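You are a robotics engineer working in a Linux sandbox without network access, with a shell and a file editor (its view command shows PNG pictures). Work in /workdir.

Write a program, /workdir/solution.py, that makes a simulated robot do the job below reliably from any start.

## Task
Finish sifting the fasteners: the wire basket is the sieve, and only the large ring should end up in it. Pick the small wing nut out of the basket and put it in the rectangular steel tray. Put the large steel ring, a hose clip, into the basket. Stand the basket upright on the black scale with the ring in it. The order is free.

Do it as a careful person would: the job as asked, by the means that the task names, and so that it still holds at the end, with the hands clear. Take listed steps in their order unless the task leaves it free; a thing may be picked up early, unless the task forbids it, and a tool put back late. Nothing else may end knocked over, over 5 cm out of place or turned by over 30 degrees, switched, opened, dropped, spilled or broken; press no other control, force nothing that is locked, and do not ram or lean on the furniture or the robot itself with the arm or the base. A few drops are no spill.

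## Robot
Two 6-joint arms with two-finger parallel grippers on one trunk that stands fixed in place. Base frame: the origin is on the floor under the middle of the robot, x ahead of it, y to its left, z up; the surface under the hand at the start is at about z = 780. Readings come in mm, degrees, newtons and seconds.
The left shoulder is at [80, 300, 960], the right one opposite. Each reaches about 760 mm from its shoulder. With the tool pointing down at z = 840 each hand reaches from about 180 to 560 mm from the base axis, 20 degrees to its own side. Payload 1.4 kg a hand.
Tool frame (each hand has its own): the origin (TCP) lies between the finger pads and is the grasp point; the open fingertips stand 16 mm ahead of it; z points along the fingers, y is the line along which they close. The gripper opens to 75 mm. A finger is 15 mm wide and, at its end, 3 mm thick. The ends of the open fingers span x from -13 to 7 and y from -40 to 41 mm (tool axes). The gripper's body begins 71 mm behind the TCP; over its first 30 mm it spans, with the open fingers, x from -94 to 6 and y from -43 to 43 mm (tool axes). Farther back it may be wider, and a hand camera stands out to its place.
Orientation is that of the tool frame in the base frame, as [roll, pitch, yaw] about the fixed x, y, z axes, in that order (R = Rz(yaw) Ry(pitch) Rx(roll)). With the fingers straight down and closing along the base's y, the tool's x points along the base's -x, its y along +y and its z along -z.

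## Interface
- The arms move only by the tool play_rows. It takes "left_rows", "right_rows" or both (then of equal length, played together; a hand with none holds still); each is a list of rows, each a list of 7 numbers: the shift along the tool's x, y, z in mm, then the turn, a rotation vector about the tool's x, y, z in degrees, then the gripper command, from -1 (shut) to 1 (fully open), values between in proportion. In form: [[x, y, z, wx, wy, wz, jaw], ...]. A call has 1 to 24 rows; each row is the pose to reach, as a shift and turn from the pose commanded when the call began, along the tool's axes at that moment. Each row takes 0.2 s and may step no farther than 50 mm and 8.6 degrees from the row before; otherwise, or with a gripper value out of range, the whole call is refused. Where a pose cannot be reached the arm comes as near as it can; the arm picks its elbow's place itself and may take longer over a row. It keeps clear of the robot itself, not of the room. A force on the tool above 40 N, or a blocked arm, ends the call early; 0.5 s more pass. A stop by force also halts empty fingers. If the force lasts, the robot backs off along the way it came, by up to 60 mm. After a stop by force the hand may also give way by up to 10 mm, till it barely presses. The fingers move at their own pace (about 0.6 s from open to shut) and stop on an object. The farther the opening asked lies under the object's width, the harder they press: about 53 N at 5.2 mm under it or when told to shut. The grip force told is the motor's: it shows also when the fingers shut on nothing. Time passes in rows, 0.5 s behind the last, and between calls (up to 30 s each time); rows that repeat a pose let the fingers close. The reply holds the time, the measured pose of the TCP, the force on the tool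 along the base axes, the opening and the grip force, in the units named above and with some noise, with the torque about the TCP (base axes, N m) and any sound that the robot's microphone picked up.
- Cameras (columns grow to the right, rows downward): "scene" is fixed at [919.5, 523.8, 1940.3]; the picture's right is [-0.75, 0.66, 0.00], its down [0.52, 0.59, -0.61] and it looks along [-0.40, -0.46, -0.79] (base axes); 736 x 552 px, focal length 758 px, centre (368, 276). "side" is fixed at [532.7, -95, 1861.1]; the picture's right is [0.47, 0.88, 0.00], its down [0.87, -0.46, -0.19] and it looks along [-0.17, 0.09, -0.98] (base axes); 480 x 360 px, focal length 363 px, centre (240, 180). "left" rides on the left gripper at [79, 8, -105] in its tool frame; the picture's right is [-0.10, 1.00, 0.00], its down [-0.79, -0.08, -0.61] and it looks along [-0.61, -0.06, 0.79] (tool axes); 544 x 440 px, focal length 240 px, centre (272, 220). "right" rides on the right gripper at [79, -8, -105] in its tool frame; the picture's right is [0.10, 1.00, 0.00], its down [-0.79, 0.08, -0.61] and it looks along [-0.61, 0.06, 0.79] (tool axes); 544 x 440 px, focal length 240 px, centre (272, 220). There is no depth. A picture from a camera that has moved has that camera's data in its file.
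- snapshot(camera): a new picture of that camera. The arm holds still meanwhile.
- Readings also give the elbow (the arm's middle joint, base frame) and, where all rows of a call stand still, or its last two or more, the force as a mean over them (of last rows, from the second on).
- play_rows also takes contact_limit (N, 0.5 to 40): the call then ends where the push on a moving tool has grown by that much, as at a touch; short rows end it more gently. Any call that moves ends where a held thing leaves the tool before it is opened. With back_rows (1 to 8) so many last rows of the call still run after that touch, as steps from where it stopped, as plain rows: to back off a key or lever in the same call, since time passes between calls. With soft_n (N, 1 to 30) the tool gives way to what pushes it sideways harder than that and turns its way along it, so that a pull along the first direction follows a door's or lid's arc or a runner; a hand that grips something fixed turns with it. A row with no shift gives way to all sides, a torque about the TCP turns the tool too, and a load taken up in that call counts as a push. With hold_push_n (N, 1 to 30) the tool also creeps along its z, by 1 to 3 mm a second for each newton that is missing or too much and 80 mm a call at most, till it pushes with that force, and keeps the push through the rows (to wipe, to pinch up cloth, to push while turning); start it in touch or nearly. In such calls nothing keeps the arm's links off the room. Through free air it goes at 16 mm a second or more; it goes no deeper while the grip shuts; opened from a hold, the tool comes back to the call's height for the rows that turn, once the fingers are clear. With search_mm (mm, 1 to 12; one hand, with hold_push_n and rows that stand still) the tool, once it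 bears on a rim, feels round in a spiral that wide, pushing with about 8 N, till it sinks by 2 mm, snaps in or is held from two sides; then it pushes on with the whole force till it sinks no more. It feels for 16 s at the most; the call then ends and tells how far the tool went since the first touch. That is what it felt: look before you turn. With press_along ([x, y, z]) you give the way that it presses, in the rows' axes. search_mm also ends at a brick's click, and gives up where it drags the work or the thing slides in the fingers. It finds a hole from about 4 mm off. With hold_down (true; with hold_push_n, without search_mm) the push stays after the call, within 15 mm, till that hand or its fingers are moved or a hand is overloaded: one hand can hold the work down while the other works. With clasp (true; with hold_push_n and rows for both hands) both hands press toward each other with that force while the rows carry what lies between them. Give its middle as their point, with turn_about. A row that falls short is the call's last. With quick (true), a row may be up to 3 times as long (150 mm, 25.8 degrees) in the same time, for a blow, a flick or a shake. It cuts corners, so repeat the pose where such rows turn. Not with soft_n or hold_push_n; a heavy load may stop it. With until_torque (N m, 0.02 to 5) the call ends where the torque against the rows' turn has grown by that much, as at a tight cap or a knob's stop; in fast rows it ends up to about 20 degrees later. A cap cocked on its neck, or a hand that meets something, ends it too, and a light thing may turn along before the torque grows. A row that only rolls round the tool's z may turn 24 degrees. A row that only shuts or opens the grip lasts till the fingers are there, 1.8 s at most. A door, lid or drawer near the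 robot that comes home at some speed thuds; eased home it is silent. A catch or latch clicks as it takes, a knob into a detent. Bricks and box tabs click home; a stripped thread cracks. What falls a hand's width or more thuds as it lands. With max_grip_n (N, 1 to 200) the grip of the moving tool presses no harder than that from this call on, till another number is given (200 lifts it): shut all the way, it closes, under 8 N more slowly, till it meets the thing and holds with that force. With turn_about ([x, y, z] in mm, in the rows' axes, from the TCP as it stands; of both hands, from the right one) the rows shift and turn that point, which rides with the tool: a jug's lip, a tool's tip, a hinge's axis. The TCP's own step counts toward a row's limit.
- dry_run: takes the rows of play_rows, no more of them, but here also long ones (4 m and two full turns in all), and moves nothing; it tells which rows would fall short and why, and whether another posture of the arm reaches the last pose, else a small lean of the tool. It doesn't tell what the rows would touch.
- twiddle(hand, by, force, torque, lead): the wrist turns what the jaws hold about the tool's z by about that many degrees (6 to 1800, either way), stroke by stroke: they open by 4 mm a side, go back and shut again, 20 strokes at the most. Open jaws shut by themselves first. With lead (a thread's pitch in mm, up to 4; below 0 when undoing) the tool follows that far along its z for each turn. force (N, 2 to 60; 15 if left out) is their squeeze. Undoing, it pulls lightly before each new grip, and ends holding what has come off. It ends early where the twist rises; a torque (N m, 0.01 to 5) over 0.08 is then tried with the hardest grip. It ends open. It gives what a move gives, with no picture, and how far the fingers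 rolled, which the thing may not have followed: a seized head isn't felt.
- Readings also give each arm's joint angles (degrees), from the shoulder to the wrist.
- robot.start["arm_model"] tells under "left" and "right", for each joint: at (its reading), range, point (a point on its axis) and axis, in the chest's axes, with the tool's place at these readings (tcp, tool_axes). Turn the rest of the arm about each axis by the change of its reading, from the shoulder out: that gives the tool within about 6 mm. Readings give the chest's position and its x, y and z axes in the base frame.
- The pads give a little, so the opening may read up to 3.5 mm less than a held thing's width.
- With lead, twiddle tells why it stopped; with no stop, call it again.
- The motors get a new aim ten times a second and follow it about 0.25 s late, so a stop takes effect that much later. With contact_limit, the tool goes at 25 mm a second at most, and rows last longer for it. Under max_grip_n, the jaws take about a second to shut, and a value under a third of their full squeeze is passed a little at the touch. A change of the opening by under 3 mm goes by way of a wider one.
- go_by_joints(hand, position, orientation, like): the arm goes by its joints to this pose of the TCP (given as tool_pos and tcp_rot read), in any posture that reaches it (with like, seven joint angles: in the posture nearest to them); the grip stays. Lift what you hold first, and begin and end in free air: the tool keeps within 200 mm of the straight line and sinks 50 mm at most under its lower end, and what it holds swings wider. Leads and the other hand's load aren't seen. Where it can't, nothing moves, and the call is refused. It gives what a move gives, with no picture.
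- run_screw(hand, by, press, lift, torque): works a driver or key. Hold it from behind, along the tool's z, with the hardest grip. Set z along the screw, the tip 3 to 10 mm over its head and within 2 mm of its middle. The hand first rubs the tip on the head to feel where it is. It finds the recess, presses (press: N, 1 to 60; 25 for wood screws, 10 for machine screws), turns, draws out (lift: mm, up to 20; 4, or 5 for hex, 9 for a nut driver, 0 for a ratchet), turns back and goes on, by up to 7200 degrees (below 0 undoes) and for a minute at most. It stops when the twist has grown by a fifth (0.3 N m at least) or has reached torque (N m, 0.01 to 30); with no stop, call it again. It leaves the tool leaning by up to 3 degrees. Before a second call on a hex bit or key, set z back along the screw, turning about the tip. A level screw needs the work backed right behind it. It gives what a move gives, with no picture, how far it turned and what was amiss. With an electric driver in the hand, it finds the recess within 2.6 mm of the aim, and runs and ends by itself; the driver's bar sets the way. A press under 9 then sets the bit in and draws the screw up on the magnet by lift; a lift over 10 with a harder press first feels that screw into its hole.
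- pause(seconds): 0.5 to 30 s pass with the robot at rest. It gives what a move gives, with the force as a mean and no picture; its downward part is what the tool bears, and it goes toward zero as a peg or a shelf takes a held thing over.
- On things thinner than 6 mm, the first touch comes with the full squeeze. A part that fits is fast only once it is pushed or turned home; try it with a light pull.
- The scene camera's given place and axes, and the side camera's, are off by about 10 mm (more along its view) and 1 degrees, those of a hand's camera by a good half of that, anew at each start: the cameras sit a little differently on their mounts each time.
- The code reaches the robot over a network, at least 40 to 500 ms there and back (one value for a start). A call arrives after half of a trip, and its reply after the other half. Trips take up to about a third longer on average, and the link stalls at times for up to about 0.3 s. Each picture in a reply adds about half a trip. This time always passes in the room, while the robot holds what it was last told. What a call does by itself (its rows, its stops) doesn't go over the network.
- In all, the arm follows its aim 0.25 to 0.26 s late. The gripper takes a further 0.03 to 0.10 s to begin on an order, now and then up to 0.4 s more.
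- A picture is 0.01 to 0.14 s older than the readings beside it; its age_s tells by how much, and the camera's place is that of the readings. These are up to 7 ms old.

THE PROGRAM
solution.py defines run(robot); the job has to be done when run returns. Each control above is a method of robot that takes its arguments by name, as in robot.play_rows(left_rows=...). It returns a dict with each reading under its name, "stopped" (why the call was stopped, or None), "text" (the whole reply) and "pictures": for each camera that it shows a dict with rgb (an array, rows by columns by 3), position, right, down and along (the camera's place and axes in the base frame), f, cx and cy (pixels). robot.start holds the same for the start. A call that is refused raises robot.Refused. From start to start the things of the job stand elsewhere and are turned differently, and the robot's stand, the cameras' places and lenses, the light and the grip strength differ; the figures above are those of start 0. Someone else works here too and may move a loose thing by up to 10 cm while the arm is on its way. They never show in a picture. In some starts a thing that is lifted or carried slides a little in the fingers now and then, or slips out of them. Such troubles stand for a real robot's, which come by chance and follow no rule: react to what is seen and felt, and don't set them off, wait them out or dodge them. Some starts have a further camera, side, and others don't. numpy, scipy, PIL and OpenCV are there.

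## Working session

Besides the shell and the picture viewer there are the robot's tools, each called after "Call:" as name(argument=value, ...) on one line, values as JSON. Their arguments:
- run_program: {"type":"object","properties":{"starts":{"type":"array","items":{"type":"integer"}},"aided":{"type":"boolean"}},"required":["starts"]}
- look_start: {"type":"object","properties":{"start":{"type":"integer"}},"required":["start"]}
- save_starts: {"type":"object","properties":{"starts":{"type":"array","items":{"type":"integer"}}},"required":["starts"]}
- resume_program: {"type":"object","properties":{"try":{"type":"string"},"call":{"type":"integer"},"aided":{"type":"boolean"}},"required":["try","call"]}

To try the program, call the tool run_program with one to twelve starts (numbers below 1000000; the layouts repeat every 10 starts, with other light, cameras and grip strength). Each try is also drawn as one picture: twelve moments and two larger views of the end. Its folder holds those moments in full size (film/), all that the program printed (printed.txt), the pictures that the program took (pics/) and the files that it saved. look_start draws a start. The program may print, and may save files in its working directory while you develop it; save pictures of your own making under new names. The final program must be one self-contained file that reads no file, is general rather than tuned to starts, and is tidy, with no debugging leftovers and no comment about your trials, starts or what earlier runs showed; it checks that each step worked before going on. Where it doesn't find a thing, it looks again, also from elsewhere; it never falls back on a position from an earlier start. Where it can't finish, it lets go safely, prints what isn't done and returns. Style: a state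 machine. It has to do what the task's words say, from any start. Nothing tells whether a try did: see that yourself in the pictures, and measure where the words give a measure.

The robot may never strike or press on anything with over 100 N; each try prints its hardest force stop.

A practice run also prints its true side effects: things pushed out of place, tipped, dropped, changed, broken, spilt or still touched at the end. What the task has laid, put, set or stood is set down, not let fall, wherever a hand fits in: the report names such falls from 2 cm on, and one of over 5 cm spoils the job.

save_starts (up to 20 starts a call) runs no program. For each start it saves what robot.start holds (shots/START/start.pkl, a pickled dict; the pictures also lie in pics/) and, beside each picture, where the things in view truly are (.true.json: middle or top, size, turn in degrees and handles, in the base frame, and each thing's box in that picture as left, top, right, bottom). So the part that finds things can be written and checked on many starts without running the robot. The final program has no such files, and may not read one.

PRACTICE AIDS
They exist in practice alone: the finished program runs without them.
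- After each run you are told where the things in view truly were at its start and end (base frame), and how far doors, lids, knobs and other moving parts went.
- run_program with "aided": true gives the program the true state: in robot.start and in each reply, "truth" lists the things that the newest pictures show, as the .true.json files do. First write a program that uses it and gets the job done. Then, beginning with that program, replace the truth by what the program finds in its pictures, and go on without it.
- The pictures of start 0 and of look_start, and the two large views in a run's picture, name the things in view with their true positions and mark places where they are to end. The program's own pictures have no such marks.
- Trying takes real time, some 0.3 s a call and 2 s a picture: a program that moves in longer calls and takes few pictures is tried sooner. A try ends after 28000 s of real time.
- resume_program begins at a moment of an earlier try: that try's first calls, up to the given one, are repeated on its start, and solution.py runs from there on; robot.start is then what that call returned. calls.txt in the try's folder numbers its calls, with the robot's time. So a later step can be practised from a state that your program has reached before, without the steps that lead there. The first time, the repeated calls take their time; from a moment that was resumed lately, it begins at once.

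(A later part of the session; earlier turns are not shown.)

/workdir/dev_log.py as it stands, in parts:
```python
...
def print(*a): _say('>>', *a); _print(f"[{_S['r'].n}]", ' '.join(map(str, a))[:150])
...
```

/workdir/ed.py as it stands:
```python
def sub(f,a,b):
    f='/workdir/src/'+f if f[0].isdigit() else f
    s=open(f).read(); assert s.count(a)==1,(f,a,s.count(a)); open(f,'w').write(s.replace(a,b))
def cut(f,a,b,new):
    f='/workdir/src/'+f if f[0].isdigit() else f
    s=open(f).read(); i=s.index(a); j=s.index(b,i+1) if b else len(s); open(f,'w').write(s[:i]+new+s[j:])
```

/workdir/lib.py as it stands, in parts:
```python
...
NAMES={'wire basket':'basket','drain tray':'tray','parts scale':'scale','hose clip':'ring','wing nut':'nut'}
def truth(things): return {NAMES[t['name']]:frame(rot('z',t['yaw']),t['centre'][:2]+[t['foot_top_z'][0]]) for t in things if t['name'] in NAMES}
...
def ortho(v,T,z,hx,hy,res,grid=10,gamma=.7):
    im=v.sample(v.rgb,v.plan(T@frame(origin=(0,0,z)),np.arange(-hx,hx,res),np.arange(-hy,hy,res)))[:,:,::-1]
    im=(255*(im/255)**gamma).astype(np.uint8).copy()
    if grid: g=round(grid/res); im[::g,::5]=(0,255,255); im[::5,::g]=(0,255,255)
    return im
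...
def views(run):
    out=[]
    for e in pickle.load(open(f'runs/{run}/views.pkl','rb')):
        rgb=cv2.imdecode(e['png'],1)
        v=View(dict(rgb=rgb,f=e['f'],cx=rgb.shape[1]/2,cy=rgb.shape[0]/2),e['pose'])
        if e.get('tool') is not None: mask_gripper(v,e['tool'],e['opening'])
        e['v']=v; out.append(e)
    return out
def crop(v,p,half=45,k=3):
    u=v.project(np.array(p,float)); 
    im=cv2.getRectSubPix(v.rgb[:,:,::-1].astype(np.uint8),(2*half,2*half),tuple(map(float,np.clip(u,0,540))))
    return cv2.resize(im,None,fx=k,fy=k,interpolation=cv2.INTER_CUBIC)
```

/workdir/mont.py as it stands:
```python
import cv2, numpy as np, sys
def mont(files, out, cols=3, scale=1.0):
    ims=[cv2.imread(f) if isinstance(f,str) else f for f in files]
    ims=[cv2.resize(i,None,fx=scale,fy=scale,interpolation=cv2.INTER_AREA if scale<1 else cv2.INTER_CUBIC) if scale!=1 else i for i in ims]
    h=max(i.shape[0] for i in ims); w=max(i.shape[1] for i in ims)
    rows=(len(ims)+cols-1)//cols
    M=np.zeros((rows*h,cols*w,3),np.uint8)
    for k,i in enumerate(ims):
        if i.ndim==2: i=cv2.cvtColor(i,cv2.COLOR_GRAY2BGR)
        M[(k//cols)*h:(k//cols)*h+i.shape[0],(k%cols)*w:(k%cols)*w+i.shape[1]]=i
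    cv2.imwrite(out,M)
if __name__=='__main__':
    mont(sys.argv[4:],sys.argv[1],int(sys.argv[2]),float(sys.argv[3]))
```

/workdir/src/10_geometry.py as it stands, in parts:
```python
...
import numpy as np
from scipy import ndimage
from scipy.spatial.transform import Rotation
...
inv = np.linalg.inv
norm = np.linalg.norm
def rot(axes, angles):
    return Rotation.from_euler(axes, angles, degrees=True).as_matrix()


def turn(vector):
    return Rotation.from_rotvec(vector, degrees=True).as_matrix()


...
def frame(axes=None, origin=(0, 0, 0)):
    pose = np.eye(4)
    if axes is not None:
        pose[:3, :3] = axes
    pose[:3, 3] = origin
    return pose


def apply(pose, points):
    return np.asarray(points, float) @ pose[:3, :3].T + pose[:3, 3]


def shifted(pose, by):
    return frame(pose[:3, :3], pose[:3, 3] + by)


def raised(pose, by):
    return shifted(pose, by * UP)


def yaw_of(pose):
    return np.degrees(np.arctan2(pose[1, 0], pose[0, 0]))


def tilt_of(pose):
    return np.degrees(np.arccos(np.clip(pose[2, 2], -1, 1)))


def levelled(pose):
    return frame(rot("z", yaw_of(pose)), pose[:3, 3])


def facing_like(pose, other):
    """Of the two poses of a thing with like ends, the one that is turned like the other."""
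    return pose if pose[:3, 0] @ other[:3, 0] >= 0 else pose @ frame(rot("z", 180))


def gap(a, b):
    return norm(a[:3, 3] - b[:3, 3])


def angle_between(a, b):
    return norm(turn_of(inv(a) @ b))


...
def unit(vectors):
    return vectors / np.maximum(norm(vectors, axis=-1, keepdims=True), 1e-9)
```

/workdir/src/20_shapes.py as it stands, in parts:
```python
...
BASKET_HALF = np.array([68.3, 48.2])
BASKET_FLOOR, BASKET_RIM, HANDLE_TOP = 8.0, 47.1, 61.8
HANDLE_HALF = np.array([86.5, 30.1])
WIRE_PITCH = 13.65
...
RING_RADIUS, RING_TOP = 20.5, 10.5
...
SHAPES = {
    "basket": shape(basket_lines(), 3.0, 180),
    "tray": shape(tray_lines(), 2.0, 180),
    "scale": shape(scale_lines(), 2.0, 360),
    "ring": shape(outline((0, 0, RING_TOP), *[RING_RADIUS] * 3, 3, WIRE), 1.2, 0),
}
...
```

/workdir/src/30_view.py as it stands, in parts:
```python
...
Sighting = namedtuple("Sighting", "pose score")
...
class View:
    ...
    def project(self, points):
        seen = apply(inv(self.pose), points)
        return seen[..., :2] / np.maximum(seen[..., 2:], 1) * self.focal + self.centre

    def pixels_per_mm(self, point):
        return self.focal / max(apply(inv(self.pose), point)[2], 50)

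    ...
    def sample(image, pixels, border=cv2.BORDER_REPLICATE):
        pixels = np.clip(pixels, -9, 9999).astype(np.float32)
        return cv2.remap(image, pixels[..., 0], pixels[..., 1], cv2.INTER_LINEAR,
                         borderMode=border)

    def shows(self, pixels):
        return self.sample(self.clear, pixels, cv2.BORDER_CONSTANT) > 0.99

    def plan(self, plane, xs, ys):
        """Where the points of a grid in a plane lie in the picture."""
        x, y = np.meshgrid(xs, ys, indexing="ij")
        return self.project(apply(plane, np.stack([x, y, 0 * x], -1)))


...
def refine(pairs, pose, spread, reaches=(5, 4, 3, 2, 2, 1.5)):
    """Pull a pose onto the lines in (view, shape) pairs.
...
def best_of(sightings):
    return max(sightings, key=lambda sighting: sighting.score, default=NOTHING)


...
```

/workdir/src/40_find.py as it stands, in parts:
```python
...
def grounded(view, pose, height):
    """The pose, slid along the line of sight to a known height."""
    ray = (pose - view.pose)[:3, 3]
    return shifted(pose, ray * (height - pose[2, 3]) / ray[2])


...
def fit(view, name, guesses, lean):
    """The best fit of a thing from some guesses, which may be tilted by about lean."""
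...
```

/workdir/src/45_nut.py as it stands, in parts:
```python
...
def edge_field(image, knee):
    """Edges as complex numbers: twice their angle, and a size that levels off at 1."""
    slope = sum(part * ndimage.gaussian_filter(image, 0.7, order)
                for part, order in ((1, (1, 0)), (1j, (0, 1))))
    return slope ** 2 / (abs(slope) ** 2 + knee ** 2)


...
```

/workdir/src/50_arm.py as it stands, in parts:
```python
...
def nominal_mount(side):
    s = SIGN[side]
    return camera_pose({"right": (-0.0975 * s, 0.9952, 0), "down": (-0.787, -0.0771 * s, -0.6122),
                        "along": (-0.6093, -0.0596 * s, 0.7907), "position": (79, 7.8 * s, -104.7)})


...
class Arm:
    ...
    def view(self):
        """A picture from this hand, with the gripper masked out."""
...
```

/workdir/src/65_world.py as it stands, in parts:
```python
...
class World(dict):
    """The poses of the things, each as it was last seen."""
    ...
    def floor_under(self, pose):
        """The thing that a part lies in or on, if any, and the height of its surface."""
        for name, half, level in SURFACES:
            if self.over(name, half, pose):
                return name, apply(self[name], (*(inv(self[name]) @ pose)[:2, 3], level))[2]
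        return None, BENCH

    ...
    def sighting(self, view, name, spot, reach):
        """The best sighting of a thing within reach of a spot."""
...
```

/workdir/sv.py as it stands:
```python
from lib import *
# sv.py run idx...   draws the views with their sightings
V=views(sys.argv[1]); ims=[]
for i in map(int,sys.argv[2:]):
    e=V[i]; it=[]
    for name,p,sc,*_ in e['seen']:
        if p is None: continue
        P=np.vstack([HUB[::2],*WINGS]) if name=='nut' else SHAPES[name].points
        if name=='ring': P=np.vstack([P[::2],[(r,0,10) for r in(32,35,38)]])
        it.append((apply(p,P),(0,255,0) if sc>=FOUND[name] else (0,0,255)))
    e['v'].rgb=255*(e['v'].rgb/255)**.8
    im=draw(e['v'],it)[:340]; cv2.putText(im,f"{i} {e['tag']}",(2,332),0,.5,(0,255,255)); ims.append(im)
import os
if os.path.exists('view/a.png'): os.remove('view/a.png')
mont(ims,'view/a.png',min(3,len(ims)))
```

```bash
cd /workdir; awk '/inspect:ring/{f=1} f' runs/010_start5/log.txt | head -112 | cut -c1-190 | grep -v "see tray"
```

```text
[44 65s] == inspect:ring
[47 75s] view#10 left [ 353.5   47.8 1009.1] open 75.0
[47 75s]    see basket 0.68 [395.7 -20.4 783.4] yaw 93 tilt 7.4 err [ -4.3 -20.4] tyaw -90.0
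[47 75s] learn left [-1.3 -6.7  4.5] -1.3
[49 78s] view#11 left [277.  192.6 935.3] open 75.0
[49 78s]    see scale nothing
[49 78s]    see ring 0.79 [258.1 167.1 780. ] yaw -105 tilt 0.0 err [6.1 6.1] tyaw -22.0
[49 78s]    see basket 0.40 [402.8  -0.5 778.7] yaw 89 tilt 3.6 err [ 2.8 -0.5] tyaw -90.0
[51 81s] view#12 left [ 332.9   43.3 1010.5] open 75.0
[51 81s]    see basket 0.78 [414.9  -0.7 786.6] yaw 91 tilt 4.6 err [14.9 -0.7] tyaw -90.0
[51 81s] == approach:ring
[54 88s] view#13 left [259.9 165.7 880.4] open 56.0
[54 88s]    see scale nothing
[54 88s]    see ring 0.69 [260.5 165.1 780. ] yaw -95 tilt 0.0 err [8.5 4.1] tyaw -22.0
[57 96s] view#14 left [262.5 168.2 881. ] open 56.0
[57 96s]    see scale nothing
[57 96s]    see ring 0.81 [254.7 163.9 780. ] yaw -105 tilt 0.0 err [2.7 2.9] tyaw -22.0
[57 96s] == grasp:ring cost 20
[59 100s] lower left 2.9 xy [ 2.7 -1.8] ang 0.7 lean 16 yaw -93 80.3/-0.2 68.3/2.0
[60 100s] view#15 left [259.  164.7 848.4] open 56.0
[60 100s]    see scale 0.43 [424.3 126.5 780. ] yaw -7 tilt 0.0 err [  4.3 -93.5] tyaw -90.0
[60 100s]    see ring 0.70 [252.9 164.2 780. ] yaw -105 tilt 0.0 err [0.9 3.2] tyaw -22.0
[64 105s] lower left 0.8 xy [-0.1  0.2] ang 0.5 lean 16 yaw -93 50.5/2.4 31.7/3.2 24.2/1.4 22.2/3.5
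[65 105s]    truth ring [239.0, 164.0, 791.0] -62.0 11
[65 106s] jaw 0 -> 1.6
[65 106s] >> grasp: the fingers missed the ring
[65 106s] == recover:ring
[66 106s]    truth ring [238.0, 167.0, 786.0] -68.0 0
[66 108s] jaw 58 -> 57.5
[68 111s] glide err [ 0.   0.1 -0.1] 63.2/-2.3 104.9/-3.7
[68 111s] == inspect:ring
[71 115s] view#16 left [275.6 163.8 935.9] open 74.7
[71 115s]    see scale nothing
[71 115s]    see ring 0.78 [248.2 169.7 780. ] yaw -150 tilt 0.0 err [10.2  2.7] tyaw -68.0
[71 115s]    see basket 0.36 [404.3  -0.1 781. ] yaw 90 tilt 3.7 err [ 4.3 -0.1] tyaw -90.0
[73 118s] view#17 left [ 333.1   44.7 1015.5] open 74.7
[73 118s]    see basket 0.79 [415.   -0.5 786.3] yaw 91 tilt 4.2 err [15.  -0.5] tyaw -90.0
[73 118s] == approach:ring
[75 130s] view#18 left [253.  168.2 886.8] open 63.7
[75 130s]    see scale 0.54 [427.  217.5 780. ] yaw -91 tilt 0.0 err [ 7.  -2.5] tyaw -90.0
[75 130s]    see ring 0.83 [246.  167.2 780. ] yaw -145 tilt 0.0 err [8.  0.2] tyaw -68.0
[75 130s] == grasp:ring cost 30
[77 135s] lower left 5.6 xy [1.3 0.5] ang 0.9 lean 12 yaw 35 84.3/0.5 70.2/1.3
[78 135s] view#19 left [250.9 168.7 850.3] open 63.7
[78 135s]    see scale 0.51 [427.8 216.6 780. ] yaw -92 tilt 0.0 err [ 7.8 -3.4] tyaw -90.0
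[78 135s]    see ring 0.67 [245.4 165.9 780. ] yaw -150 tilt 0.0 err [ 7.4 -1.1] tyaw -68.0
[82 140s] lower left 1.0 xy [0.  0.6] ang 0.8 lean 12 yaw 35 52.1/2.4 33.8/2.7 25.4/1.0 21.6/3.1
[83 141s] jaw 0 -> 39.2
[83 141s] == lift:ring
[85 143s] glide err [0.1 0.1 0.6] 37.4/-1.8 43.6/-2.2
[85 143s] == carry:ring
[87 146s] glide err [ 0.8 -0.3 -0.1] 76.9/-2.8 111.4/-2.2
[89 148s]    truth ring [338.0, 131.0, 798.0] 176.0 147
[89 150s] STOP stopped in row 4 (left hand): the held thing left the tool; the commanded pose is now the measured one
[89 150s] >> carry: the left arm stopped: stopped in row 4 (left hand): the held thing left the tool; the commanded pose is now the measured one
[89 150s] == recover:ring
[90 151s] jaw 58 -> 57.8
[90 151s] == inspect:ring
[92 153s] view#20 left [352.3  96.  936.5] open 74.8
[92 153s]    see basket 0.63 [409.4   0.5 781.2] yaw 88 tilt 1.0 err [9.4 0.5] tyaw -90.0
[92 153s]    see scale 0.33 [429.7 215.6 780. ] yaw -91 tilt 0.0 err [ 9.7 -4.4] tyaw -90.0
[92 153s]    see ring 0.34 [348.9 132.2 780. ] yaw 15 tilt 0.0 err [10.9  1.2] tyaw 176.0
[95 158s] view#21 left [340.6  76.8 936.7] open 74.8
[95 158s]    see basket 0.81 [403.7  -1.5 781.3] yaw 90 tilt 3.8 err [ 3.7 -1.5] tyaw -90.0
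[95 158s]    see scale nothing
[95 158s]    see ring 0.81 [341.7 136.1 798. ] yaw 105 tilt 0.0 err [3.7 5.1] tyaw 176.0
[95 158s]    see basket 0.81 [403.7  -1.5 781.3] yaw 90 tilt 3.8 err [ 3.7 -1.5] tyaw -90.0
[95 158s] == approach:ring
[97 162s] view#22 left [342.6 137.6 895. ] open 63.8
[97 162s]    see basket 0.72 [404.5  -0.2 779.3] yaw 90 tilt 4.4 err [ 4.5 -0.2] tyaw -90.0
[97 162s]    see scale nothing
[97 162s]    see ring 0.29 [380.6  -5.7 785.5] yaw -115 tilt 0.0 err [  42.6 -136.7] tyaw 176.0
[97 162s] >> approach: the ring is not where it was
[97 162s] == recover:ring
[97 162s] == inspect:ring
[100 168s] view#23 left [350.1 161.8 954.7] open 74.8
[100 168s]    see basket 0.76 [408.9   4.3 777.2] yaw 90 tilt 3.8 err [8.9 4.3] tyaw -90.0
[100 168s]    see scale 0.57 [429.2 223.7 780. ] yaw -91 tilt 0.0 err [9.2 3.7] tyaw -90.0
[100 168s]    see ring 0.31 [411.7  44.4 787. ] yaw -95 tilt 0.0 err [ 73.7 -86.6] tyaw 176.0
[103 173s] view#24 left [340.  141.1 953.8] open 74.8
[103 173s]    see basket 0.81 [405.6   0.  777.4] yaw 90 tilt 3.9 err [5.6 0. ] tyaw -90.0
[103 173s]    see scale 0.59 [428.3 220.4 780. ] yaw -91 tilt 0.0 err [8.3 0.4] tyaw -90.0
[103 173s]    see ring 0.54 [345.5 133.5 780. ] yaw 95 tilt 0.0 err [7.5 2.5] tyaw 176.0
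[103 173s]    see basket 0.81 [405.6   0.  777.4] yaw 90 tilt 4.0 err [5.6 0. ] tyaw -90.0
[103 173s] == approach:ring
[105 183s] view#25 left [343.9 135.8 891.1] open 63.8
[105 183s]    see basket 0.66 [408.7  -1.7 779.3] yaw 92 tilt 4.6 err [ 8.7 -1.7] tyaw -90.0
[105 183s]    see scale 0.33 [428.6  98.3 780. ] yaw -8 tilt 0.0 err [   8.6 -121.7] tyaw -90.0
[105 183s]    see ring 0.28 [388.2  44.5 786.9] yaw -70 tilt 0.0 err [ 50.2 -86.5] tyaw 176.0
[105 183s] >> approach: the ring is not where it was
[105 183s] == recover:ring
[105 183s] == inspect:ring
[108 190s] view#26 left [353.5 134.2 938.9] open 74.8
[108 190s]    see basket 0.76 [406.2   2.1 777.7] yaw 89 tilt 3.2 err [6.2 2.1] tyaw -90.0
[108 190s]    see scale 0.58 [426.9 221.7 780. ] yaw -91 tilt 0.0 err [6.9 1.7] tyaw -90.0
[108 190s]    see ring 0.64 [343.5 138.8 798. ] yaw 105 tilt 0.0 err [5.5 7.8] tyaw 176.0
[108 190s]    see basket 0.76 [406.1   2.2 777.8] yaw 89 tilt 3.3 err [6.1 2.2] tyaw -90.0
[108 190s] == next_job:ring
[108 190s] == inspect:basket
[110 192s] view#27 left [ 350.1   47.5 1006. ] open 74.8
[110 192s]    see basket 0.79 [414.   -1.  785.2] yaw 90 tilt 4.1 err [14. -1.] tyaw -90.0
[110 192s]    see scale 0.37 [447.3 162.7 780. ] yaw 0 tilt 0.0 err [ 27.3 -57.3] tyaw -90.0
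[112 194s] view#28 left [ 347.1  224.3 1011.1] open 74.8
[112 194s]    see scale 0.45 [433.6 230.5 780. ] yaw -90 tilt 0.0 err [13.6 10.5] tyaw -90.0
[114 198s] view#29 left [ 366.1  254.3 1015.3] open 74.8
[114 198s]    see scale 0.55 [430.3 228.6 780. ] yaw -90 tilt 0.0 err [10.3  8.6] tyaw -90.0
[114 198s] == approach:basket
[116 201s] view#30 left [366.3   2.9 886.1] open 29.6
[116 201s]    see basket 0.80 [401.9  -2.6 783.7] yaw 91 tilt 4.3 err [ 1.9 -2.6] tyaw -90.0
[116 201s] == grasp:basket cost 10
[118 204s] lower left 2.9 xy [ 1.3 -0.3] ang 1.0 lean 20 yaw -91 84.4/2.4 74.5/2.6
[119 204s] view#31 left [353.1  -0.4 854.7] open 29.6
```

```bash
cd /workdir && python sv.py 010_start5 10 12 15 19 21 22 28 33 34
```

```text
(no output)
```

View /workdir/view/a.png

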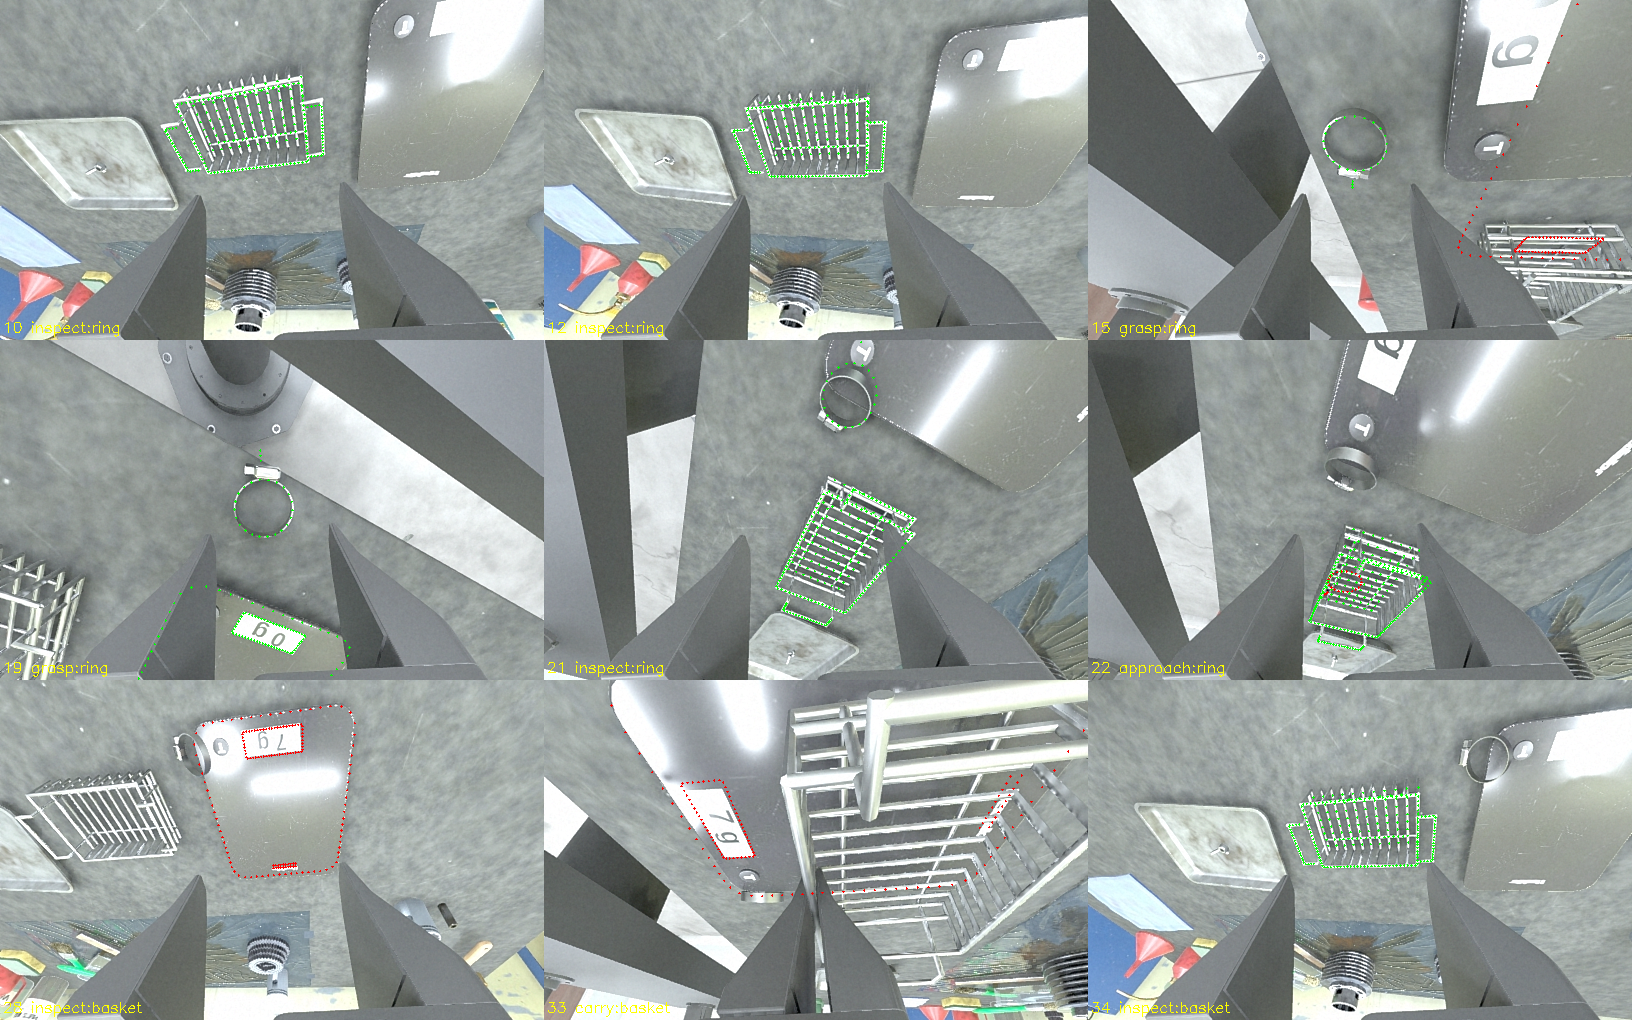

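```bash
cd /workdir && cat > t10.py <<'EOF'
from lib import *
ims=[]
for run in ('010_start0','010_start1','010_start2','010_start3'):
    L=[e for e in views(run) if e['tag'] in('inspect:ring','approach:ring','grasp:ring') and any(n=='ring' and s>.5 for n,p,s,*_ in e['seen'])]
    for e in L[:4]:
        p=[p for n,p,s,*_ in e['seen'] if n=='ring'][0]
        ims.append(ortho(e['v'],p,10.5,36,36,.2,grid=6))
print(e['truth']['hose clip'])
mont(ims[:12],'view/a.png',4)
EOF
rm -f view/a.png; python t10.py
```

```text
{'name': 'hose clip', 'centre': [494.0, 50.0, 794.0], 'size': [42.0, 49.0, 12.0], 'yaw': -83.0, 'tilt': 1, 'foot_top_z': [788.0, 801.0]}
```

View /workdir/view/a.png

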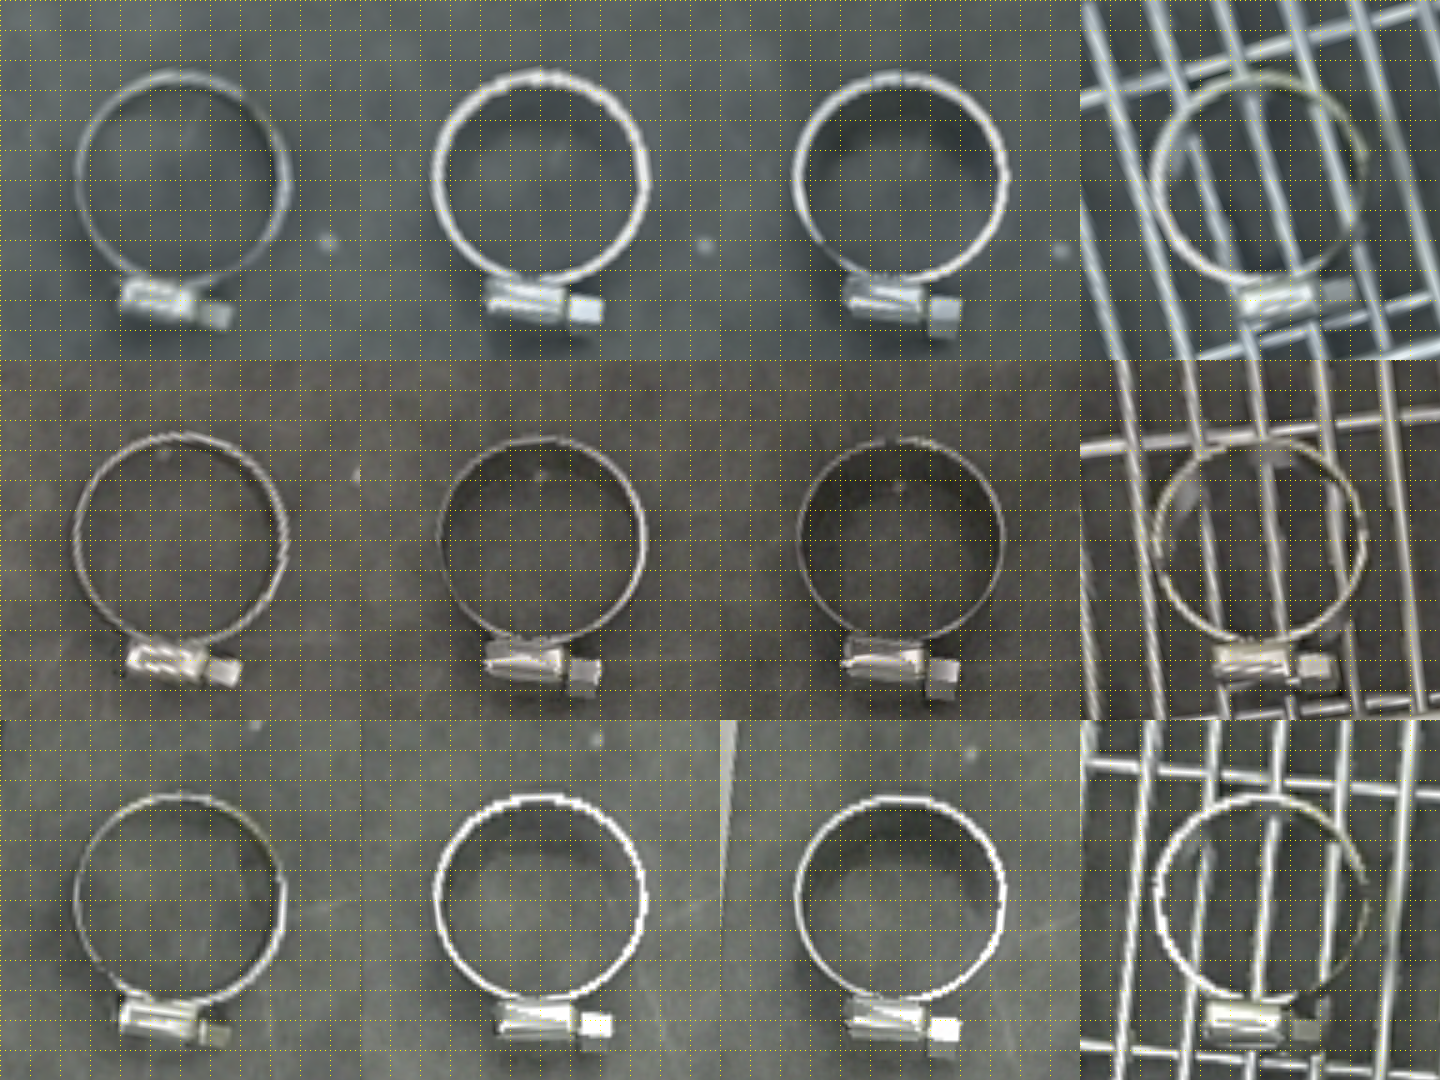

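```bash
cd /workdir && git init -q 2>/dev/null; printf 'runs\nshots\nview\npics\nstart0\n__pycache__\n' > .gitignore; git add -A >/dev/null 2>&1; git commit -qm "first pipeline" 2>/dev/null; rm src/45_nut.py; cat > src/45_parts.py <<'EOF'
# ---------------------------------------------------------------- the small parts
# They may lie any way up and they mirror their surroundings, so they are recognised by the run
# of their edges alone. The x axis points along the nut's wings and toward the ring's screw.

SPAN, TILE = 23, 21
CELL = {"nut": 1.0, "ring": 1.45}


def circle(radius, z):
    angles = np.linspace(0, 2 * np.pi, 32, endpoint=False)
    return np.transpose([radius * np.cos(angles), radius * np.sin(angles), z + 0 * angles])


HUB = np.array([circle(7.8, -4.3), circle(6.3, 4.3)])
WINGS = np.array([[(s * x, y, z) for y in (-1.5, 1.5) for x, z in
                   ((7.5, -4.3), (14, 1), (18.5, 7), (19, 10), (17, 12.3), (14, 12.3), (6.3, 4.3))]
                  for s in (-1, 1)])
BAND = np.array([circle(RING_RADIUS, -4.8), circle(RING_RADIUS, 4.8)])
SCREW = np.array([circle(4, y)[:, [0, 2, 1]] + (24.3, 0, 0) for y in (-11.5, 11.5)])


def pieces_of(name, toward):
    """A part's convex pieces, each with a label, from far to near as seen from a direction."""
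    upper = int(toward[2] > 0)
    if name == "ring":
        pieces = [(BAND, 1), (BAND[upper], 2)]
        return pieces + [(SCREW, 3)] if toward[0] > 0 else [(SCREW, 3)] + pieces
    far, near = sorted(WINGS, key=lambda wing: wing.mean(0) @ toward)
    pieces = [(far, 1), (HUB, 2), (HUB[upper], 3), (circle(3.3, HUB[upper, 0, 2]), 4), (near, 1)]
    if abs(toward[2]) > abs(toward[0]):
        pieces.sort(key=lambda piece: (piece[1] == 1) * toward[2])
    return pieces


def edge_field(image, knee):
    """Edges as complex numbers: twice their angle, and a size that levels off at 1."""
    slope = sum(part * ndimage.gaussian_filter(image, 0.7, order)
                for part, order in ((1, (1, 0)), (1j, (0, 1))))
    return slope ** 2 / (abs(slope) ** 2 + knee ** 2)


def template(name, axes):
    """The edges of a part with these axes, seen from along z."""
    size, fine = 2 * SPAN + 1, 3
    image = np.zeros((size * fine, size * fine), np.uint8)
    for points, label in pieces_of(name, axes[2]):
        pixels = ((points.reshape(-1, 3) @ axes.T)[:, 1::-1] / CELL[name] + size / 2) * fine - 0.5
        cv2.fillConvexPoly(image, cv2.convexHull(pixels.round().astype(np.int32)), label)
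    field = sum(edge_field(cv2.resize(np.float32(image == label), (size, size),
                                      interpolation=cv2.INTER_AREA), 1) for label in range(5))
    return field / np.sqrt(72 * abs(field).sum())


@functools.cache
def templates(name):
    def steps(whole, count):
        return np.linspace(0, whole, max(1, round(count)), endpoint=False)

    if name == "nut":
        turns = [(heading, tilt, spin) for tilt in range(0, 181, 18) for heading in steps(360, 30)
                 for spin in steps(180, 10 * np.sin(np.radians(tilt)))]
    else:
        turns = [(heading, tilt, spin) for tilt in (0, 14, 25, 34, 43, 52, 61, 70, 80, 90)
                 for heading in steps(360, 32 * np.sin(np.radians(tilt)))
                 for spin in steps(360, 22 - tilt / 7)]
    axes = rot("ZXZ", turns)
    return axes, np.complex64([template(name, each).ravel() for each in axes]).view(np.float32)


def basket_wires():
    (a, b), (u, v) = BASKET_HALF, HANDLE_HALF
    wires = [[(a, b, BASKET_RIM), (-a, b, BASKET_RIM), (-a, -b, BASKET_RIM)],
             [(a, -b, 18.5), (a, b, 18.5)], [(u, -v, HANDLE_TOP), (u, v, HANDLE_TOP)]]
    wires += [[(0, y, 2.9), (a, y, 2.9), (a, y, HANDLE_TOP), (u, y, HANDLE_TOP)] for y in (-v, v)]
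    wires += [[(x, 0, 6.8), (x, 47, 6.8), (x, 47, BASKET_RIM)] for x in np.arange(-5, 6) * WIRE_PITCH]
    return [np.multiply(wire, (s, s, 1)) for wire in wires for s in (-1, 1)]


def loose_edges(view, plane, cell, basket):
    """The edges on a grid in a plane, without the basket's wires and other straight lines."""
    grid = np.arange(-SPAN - TILE, SPAN + TILE + 1) * cell
    pixels = view.plan(plane, grid, grid)
    smooth = cv2.GaussianBlur(view.log, (0, 0), 0.35 * cell * view.pixels_per_mm(plane[:3, 3]))
    field = edge_field(view.sample(smooth, pixels), 0.03) * view.shows(pixels)
    eye = (inv(plane) @ view.pose)[:3, 3]
    for wire in basket_wires():
        rays = apply(inv(plane) @ basket, wire) - eye
        corners = (eye[:2] + rays[:, :2] * eye[2] / np.maximum(-rays[:, 2:], 20) - grid[0]) / cell
        for a, b in zip(corners, corners[1:]):
            near = cv2.polylines(np.zeros(field.shape, np.uint8), [np.int32([a * 8, b * 8])[:, ::-1]],
                                 False, 1, 6, shift=3) > 0
            part, way = field[near], complex(*unit(b - a))
            field[near] = part * ((part * way.conjugate() ** 2).real > -0.7 * abs(part))
    return np.complex64(field - ndimage.gaussian_filter(field, 5))


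def match(view, name, spot, basket):
    """The best match of a part within a tile around a spot; lying flat counts in its favour."""
    z = unit(view.pose[:3, 3] - spot)
    x = unit(np.cross((0, 1, 0), z))
    plane = frame(np.transpose([x, np.cross(z, x), z]), spot)
    size, shifts = 2 * SPAN + 1, 2 * TILE + 1
    windows = sliding_window_view(loose_edges(view, plane, CELL[name], basket), (size, size))
    axes, patterns = templates(name)
    scores = patterns @ windows.reshape(shifts ** 2, -1).view(np.float32).T
    flat = axes[:, :, 2] @ plane[2, :3] > 0.975
    best = (scores.max(1) * (1 + 0.15 * flat)).argmax()
    cells = np.array(divmod(scores[best].argmax(), shifts)) - TILE
    pose = plane @ frame(axes[best], (*cells * CELL[name], 0))
    return Sighting(levelled(pose) if flat[best] else pose, scores[best].max())


EOF
python - <<'EOF'
from ed import *
sub('10_geometry.py','from scipy import ndimage','from numpy.lib.stride_tricks import sliding_window_view\nfrom scipy import ndimage')
EOF
cat > t13.py <<'EOF'
from lib import *
name=sys.argv[1]; full={v:k for k,v in NAMES.items()}[name]
t0=time.time(); print(templates(name)[1].shape,time.time()-t0)
R={}; bad=[]; rng=np.random.default_rng(0)
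for run in sys.argv[2:]:
    for i,e in enumerate(views(run)):
        if not e['calibrated'] or full not in e['truth']: continue
        v=e['v']; t=e['truth'][full]; c=np.array(t['centre']); tr=truth(e['truth'].values())
        B=[p for n,p,s,*_ in e['seen'] if n=='basket' and s>.5]; fresh=bool(B); B=B[0] if B else e['world']['basket']
        if e['tag'] not in [k+':'+name for k in('inspect','approach','grasp')]: continue
        W=World(tr); where=str(W.floor_under(frame(origin=c))[0])
        if v.shows(v.project(c[None,None])).all() and any(n==name for n,*_ in e['seen']):
            p,s=match(v,name,c,B); old=[q for n,q,s_,*_ in e['seen'] if n==name][0]
            p=grounded(v,p,c[2]); d=(p-old)[:2,3]
            dy=(yaw_of(p)-t['yaw']+90+180)%360-180 if name=='ring' else (yaw_of(p)-t['yaw']+90)%180-90
            R.setdefault('true '+where+' '+e['tag'][:4],[]).append(s)
            if norm(d)>3 or abs(dy)>25 or tilt_of(p)>1: print(run,i,e['tag'],where,round(s,2),d.round(1),'dyaw',round(dy),'tilt',round(tilt_of(p)),t['tilt'])
        for _ in range(3):
            q=c+[*rng.uniform(-130,130,2),0]
            if norm(q-c)>(100 if name=='ring' else 65) and v.shows(v.project(q[None,None])).all():
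                p,s=match(v,name,q,B); R.setdefault('false '+str(W.floor_under(p)[0]),[]).append(s)
                if s>.26: print('   false',run,i,round(s,2),p[:3,3].round(),fresh)
for k,r in sorted(R.items()): print(k,len(r),np.percentile(r,[0,10,50,90,100]).round(2))
print(time.time()-t0)
EOF
python t13.py ring 010_start{0,1,2,3,4,5};python t13.py nut 010_start{0,1,2,3,4,5}
```

```text
(2831, 4418) 1.488476037979126
010_start0 17 inspect:ring basket 0.29 [-0.9 -0.9] dyaw -118 tilt 0 1
010_start0 36 inspect:ring basket 0.14 [-24.2 348.7] dyaw 1 tilt 0 1
   false 010_start0 36 0.42 [618. 316. 847.] False
010_start0 37 inspect:ring basket 0.15 [-25.9  67.5] dyaw -125 tilt 67 1
   false 010_start1 12 0.3 [ 270. -116.  778.] True
   false 010_start1 13 0.29 [197.  -8. 802.] True
   false 010_start1 14 0.3 [ 270. -112.  795.] True
010_start1 18 inspect:ring basket 0.26 [-1.6 -2.3] dyaw 76 tilt 0 1
   false 010_start1 18 0.3 [402. 136. 796.] True
010_start1 29 inspect:ring basket 0.14 [122.2 383.6] dyaw -68 tilt 0 1
010_start1 30 inspect:ring basket 0.18 [  4.4 154.2] dyaw -100 tilt 0 1
   false 010_start1 30 0.3 [536. 339. 808.] False
   false 010_start1 30 0.29 [373. 278. 798.] False
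010_start1 31 inspect:ring basket 0.18 [231.2 329.3] dyaw -166 tilt 0 1
010_start1 33 inspect:ring basket 0.22 [263.2 262.8] dyaw 97 tilt 136 1
010_start1 34 inspect:ring basket 0.29 [-7.  -2.6] dyaw 76 tilt 0 1
010_start2 10 inspect:ring None 0.44 [0.  0.5] dyaw -42 tilt 0 0
   false 010_start2 12 0.3 [186. -72. 773.] False
010_start2 16 inspect:ring basket 0.35 [2.2 1.8] dyaw -18 tilt 45 1
010_start2 27 inspect:ring basket 0.18 [-7.3 98.3] dyaw 2 tilt 0 1
010_start2 28 inspect:ring basket 0.14 [18.1 98.3] dyaw 30 tilt 26 1
010_start2 29 inspect:ring basket 0.23 [-0.8  1.4] dyaw -53 tilt 0 1
   false 010_start3 19 0.26 [308.  65. 776.] True
   false 010_start3 24 0.27 [540. 175. 798.] True
010_start3 35 inspect:ring basket 0.18 [-94.1 178.2] dyaw -142 tilt 128 0
   false 010_start3 35 0.3 [579. 185. 799.] False
010_start3 36 inspect:ring basket 0.22 [ 72.6 196.2] dyaw -130 tilt 152 0
   false 010_start4 11 0.33 [394. 164. 771.] True
010_start4 13 grasp:ring None 0.36 [-1.6  3.5] dyaw 90 tilt 0 0
   false 010_start4 13 0.28 [187. 113. 789.] False
010_start4 17 inspect:ring basket 0.28 [-1.   0.4] dyaw 7 tilt 20 0
010_start4 28 inspect:ring basket 0.15 [-15.1 101.4] dyaw 72 tilt 74 0
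   false 010_start4 28 0.26 [377.  86. 829.] False
010_start4 29 inspect:ring basket 0.17 [ 42.4 135.8] dyaw 2 tilt 121 0
   false 010_start5 11 0.28 [170. 252. 777.] False
   false 010_start5 15 0.27 [212.  19. 812.] False
   false 010_start5 16 0.33 [315. 275. 796.] False
   false 010_start5 16 0.31 [321. 279. 780.] False
   false 010_start5 18 0.39 [330. 222. 785.] False
010_start5 20 inspect:ring None 0.44 [-1.9  6.2] dyaw 176 tilt 0 147
010_start5 21 inspect:ring None 0.38 [0.7 0.7] dyaw -121 tilt 0 147
   false 010_start5 21 0.33 [445. 129. 800.] True
010_start5 22 approach:ring None 0.41 [-39.7 139.6] dyaw -62 tilt 37 147
010_start5 23 inspect:ring None 0.45 [-64.8  95.1] dyaw 66 tilt 41 147
010_start5 24 inspect:ring None 0.36 [-0.2  1.8] dyaw 84 tilt 35 147
010_start5 25 approach:ring None 0.4 [-45.6  87.3] dyaw -158 tilt 37 147
010_start5 26 inspect:ring None 0.45 [ 0.4 -0.5] dyaw 59 tilt 41 147
false None 41 [0.11 0.16 0.23 0.3  0.42]
false basket 1 [0.17 0.17 0.17 0.17 0.17]
false scale 14 [0.13 0.19 0.28 0.33 0.39]
false tray 2 [0.25 0.25 0.25 0.26 0.26]
true None appr 10 [0.37 0.39 0.45 0.52 0.58]
true None gras 7 [0.36 0.38 0.45 0.48 0.49]
true None insp 12 [0.36 0.39 0.46 0.52 0.55]
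true basket insp 22 [0.14 0.14 0.22 0.34 0.38]
15.868178367614746
(1980, 4418) 1.1226389408111572
   false 010_start0 5 0.29 [555.  86. 794.] True
010_start0 10 inspect:nut tray 0.51 [-3.6 -0.2] dyaw 6 tilt 0 0
010_start0 35 inspect:nut tray 0.53 [-3.5 -0.2] dyaw -5 tilt 0 0
   false 010_start0 35 0.3 [ 600. -327.  782.] False
   false 010_start2 3 0.27 [509. 126. 798.] True
010_start2 4 grasp:nut basket 0.43 [ 0.  -3.3] dyaw 0 tilt 0 0
   false 010_start2 26 0.28 [ 379. -369.  792.] False
010_start3 1 inspect:nut basket 0.44 [-3.9 -1.2] dyaw 12 tilt 0 0
010_start3 4 approach:nut basket 0.32 [-1.5 -4.5] dyaw -17 tilt 0 0
   false 010_start3 9 0.32 [489. 173. 791.] False
   false 010_start3 9 0.26 [564.   6. 795.] False
010_start3 10 approach:nut basket 0.35 [-0.7 -2.9] dyaw -15 tilt 0 0
010_start3 11 grasp:nut basket 0.32 [ 0.1 -4.4] dyaw 14 tilt 0 0
   false 010_start3 11 0.27 [531. 175. 801.] True
   false 010_start3 16 0.27 [ 561. -277.  791.] False
010_start4 4 grasp:nut basket 0.44 [ 0.1 -3.2] dyaw 0 tilt 0 0
010_start4 9 inspect:nut tray 0.49 [-3.1 -0.7] dyaw 10 tilt 0 0
010_start4 27 inspect:nut tray 0.48 [-3.  -0.7] dyaw 11 tilt 0 0
   false 010_start4 27 0.31 [ 502. -423.  802.] False
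010_start5 4 grasp:nut basket 0.4 [ 0.  -3.1] dyaw 0 tilt 0 0
   false 010_start5 4 0.29 [282.  96. 814.] True
010_start5 9 inspect:nut tray 0.48 [-3.   1.1] dyaw -6 tilt 0 0
false None 76 [0.12 0.15 0.18 0.25 0.32]
false basket 5 [0.15 0.15 0.17 0.23 0.25]
false scale 1 [0.29 0.29 0.29 0.29 0.29]
false tray 6 [0.21 0.23 0.27 0.3  0.31]
true basket appr 12 [0.31 0.32 0.38 0.45 0.48]
true basket gras 6 [0.32 0.35 0.41 0.44 0.44]
true basket insp 7 [0.44 0.45 0.48 0.52 0.53]
true tray insp 12 [0.48 0.48 0.51 0.58 0.58]
13.923872709274292
```

```bash
cd /workdir && cat > t10.py <<'EOF'
from lib import *
ims=[]
for run in ['010_start%d'%k for k in range(5)]:
    for i,e in enumerate(views(run)):
        t=e['truth']['hose clip']
        if e['tag']=='inspect:ring' and t['centre'][2]>790 and any(n=='ring' for n,*_ in e['seen']):
            s=[s for n,p,s,*_ in e['seen'] if n=='ring'][0]; v=e['v']; v.rgb=255*(v.rgb/255)**.8
            ob=np.degrees(np.arccos(unit(v.pose[:3,3]-t['centre'])[2]))
            im=crop(v,t['centre'],44,3); cv2.putText(im,f"{run[-1]}:{i} {s:.2f} ob{ob:.0f}",(2,14),0,.5,(0,255,255)); ims.append(im)
mont(ims,'view/a.png',6)
EOF
rm -f view/a.png; python t10.py
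```

```text
(no output)
```

View /workdir/view/a.png

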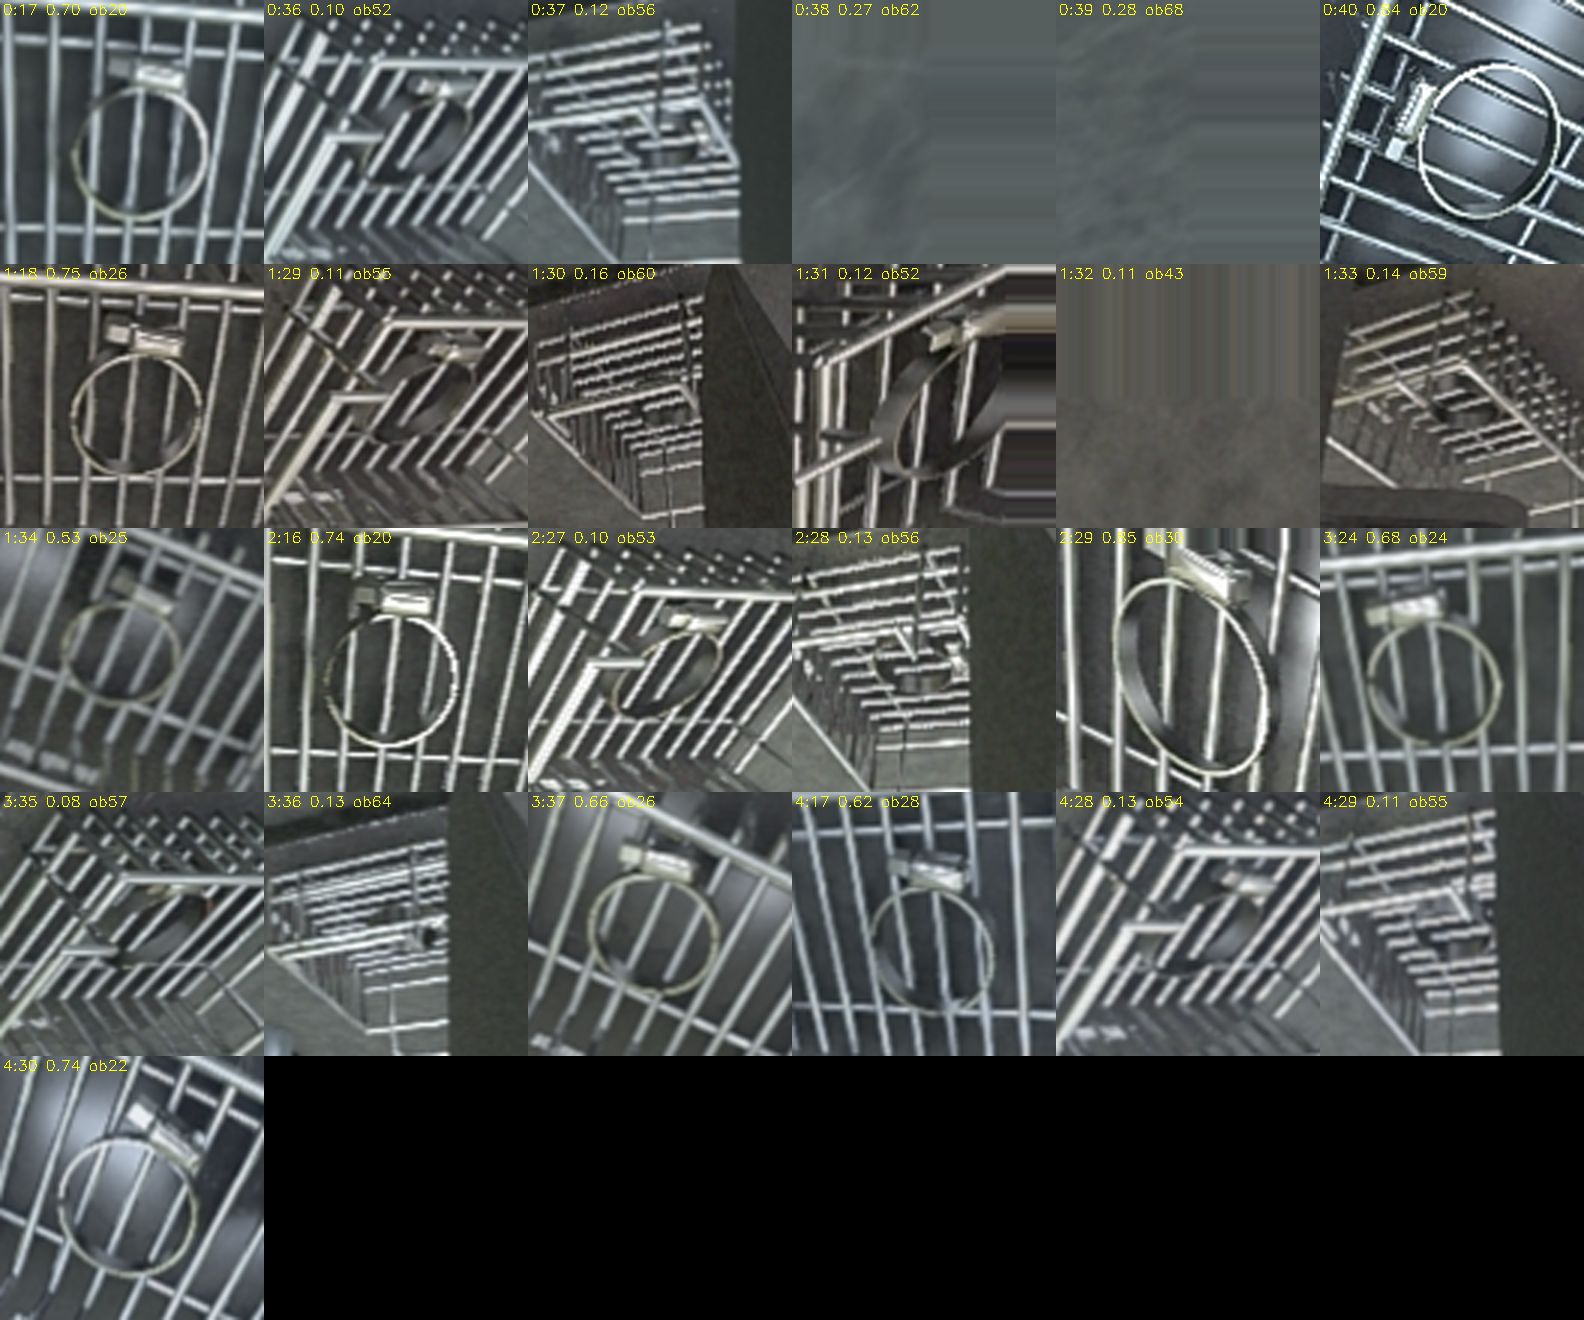

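```bash
cd /workdir && mv src/45_parts.py old_45_parts.py && git checkout src/45_nut.py && cat > t14.py <<'EOF'
from lib import *
rng=np.random.default_rng(1)
cases=[]
for run in ['010_start%d'%k for k in range(6)]+['008_start4','008_start12']:
    V=views(run)
    for i,e in enumerate(V[:40 if run<'009' and 0 else 3 if run<'009' else 30]):
        v=e['v']; T=truth(e['truth'].values())['basket']; d=gap(v.pose,T); u=v.project(T[:3,3])
        if d>215 and abs(u[0]-272)<70 and 70<u[1]<160 and e['opening']>70:
            ref=best_of(refine([(v,SHAPES['basket'])],shifted(T@frame(turn(rng.normal(0,2,3))),rng.normal(0,7,3)),(8,8,8,4,4,4),(7,5,4,3,2,1.5)) for _ in range(25)); ref=fit(v,'basket',[ref.pose],4)
            cases.append((run,i,v,ref,d,e['tool']))
print(len(cases),[ (round(c[4]),round(c[3].score,2)) for c in cases])
pickle.dump([(c[0],c[1],c[3].pose,c[3].score,c[4]) for c in cases],open('bcases.pkl','wb'))
EOF
python t14.py | sed 's/np.float[0-9]*//g'
cat > t15.py <<'EOF'
from lib import *
rng=np.random.default_rng(1)
C=pickle.load(open('bcases.pkl','rb')); VV={r:views(r) for r in {c[0] for c in C}}
res=[]; t0=time.time()
for run,i,P,sc,d in C:
    v=VV[run][i]['v']; rel=inv(v.pose)@P; L=raised(levelled(P),780-P[2,3]); cam=L@inv(rel)
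    for k in range(4):
        tcp=(cam@inv(nominal_mount('left')))[:3,3]
        v.pose=frame(turn(rng.normal(0,3.5,3)),tcp+rng.normal(0,6,3))@frame(origin=-tcp)@cam
        s=World().sighting(v,'basket',L[:3,3],130); R=v.pose@rel; p=facing_like(s.pose,R)
        res.append((d,sc-s.score,gap(p,R),angle_between(p,R)))
res=np.array(res); bad=res[:,3]>1; print(len(res),bad.sum(),np.percentile(res[:,3],[50,90]),(time.time()-t0)/len(res)); print(res[bad].round(2))
EOF
python t15.py
```

```text
bash: git: command not found
python3.13: can't open file '/workdir/t14.py': [Errno 2] No such file or directory
Traceback (most recent call last):
  File "/workdir/t15.py", line 3, in <module>
    C=pickle.load(open('bcases.pkl','rb')); VV={r:views(r) for r in {c[0] for c in C}}
                  ~~~~^^^^^^^^^^^^^^^^^^^
FileNotFoundError: [Errno 2] No such file or directory: 'bcases.pkl'
```

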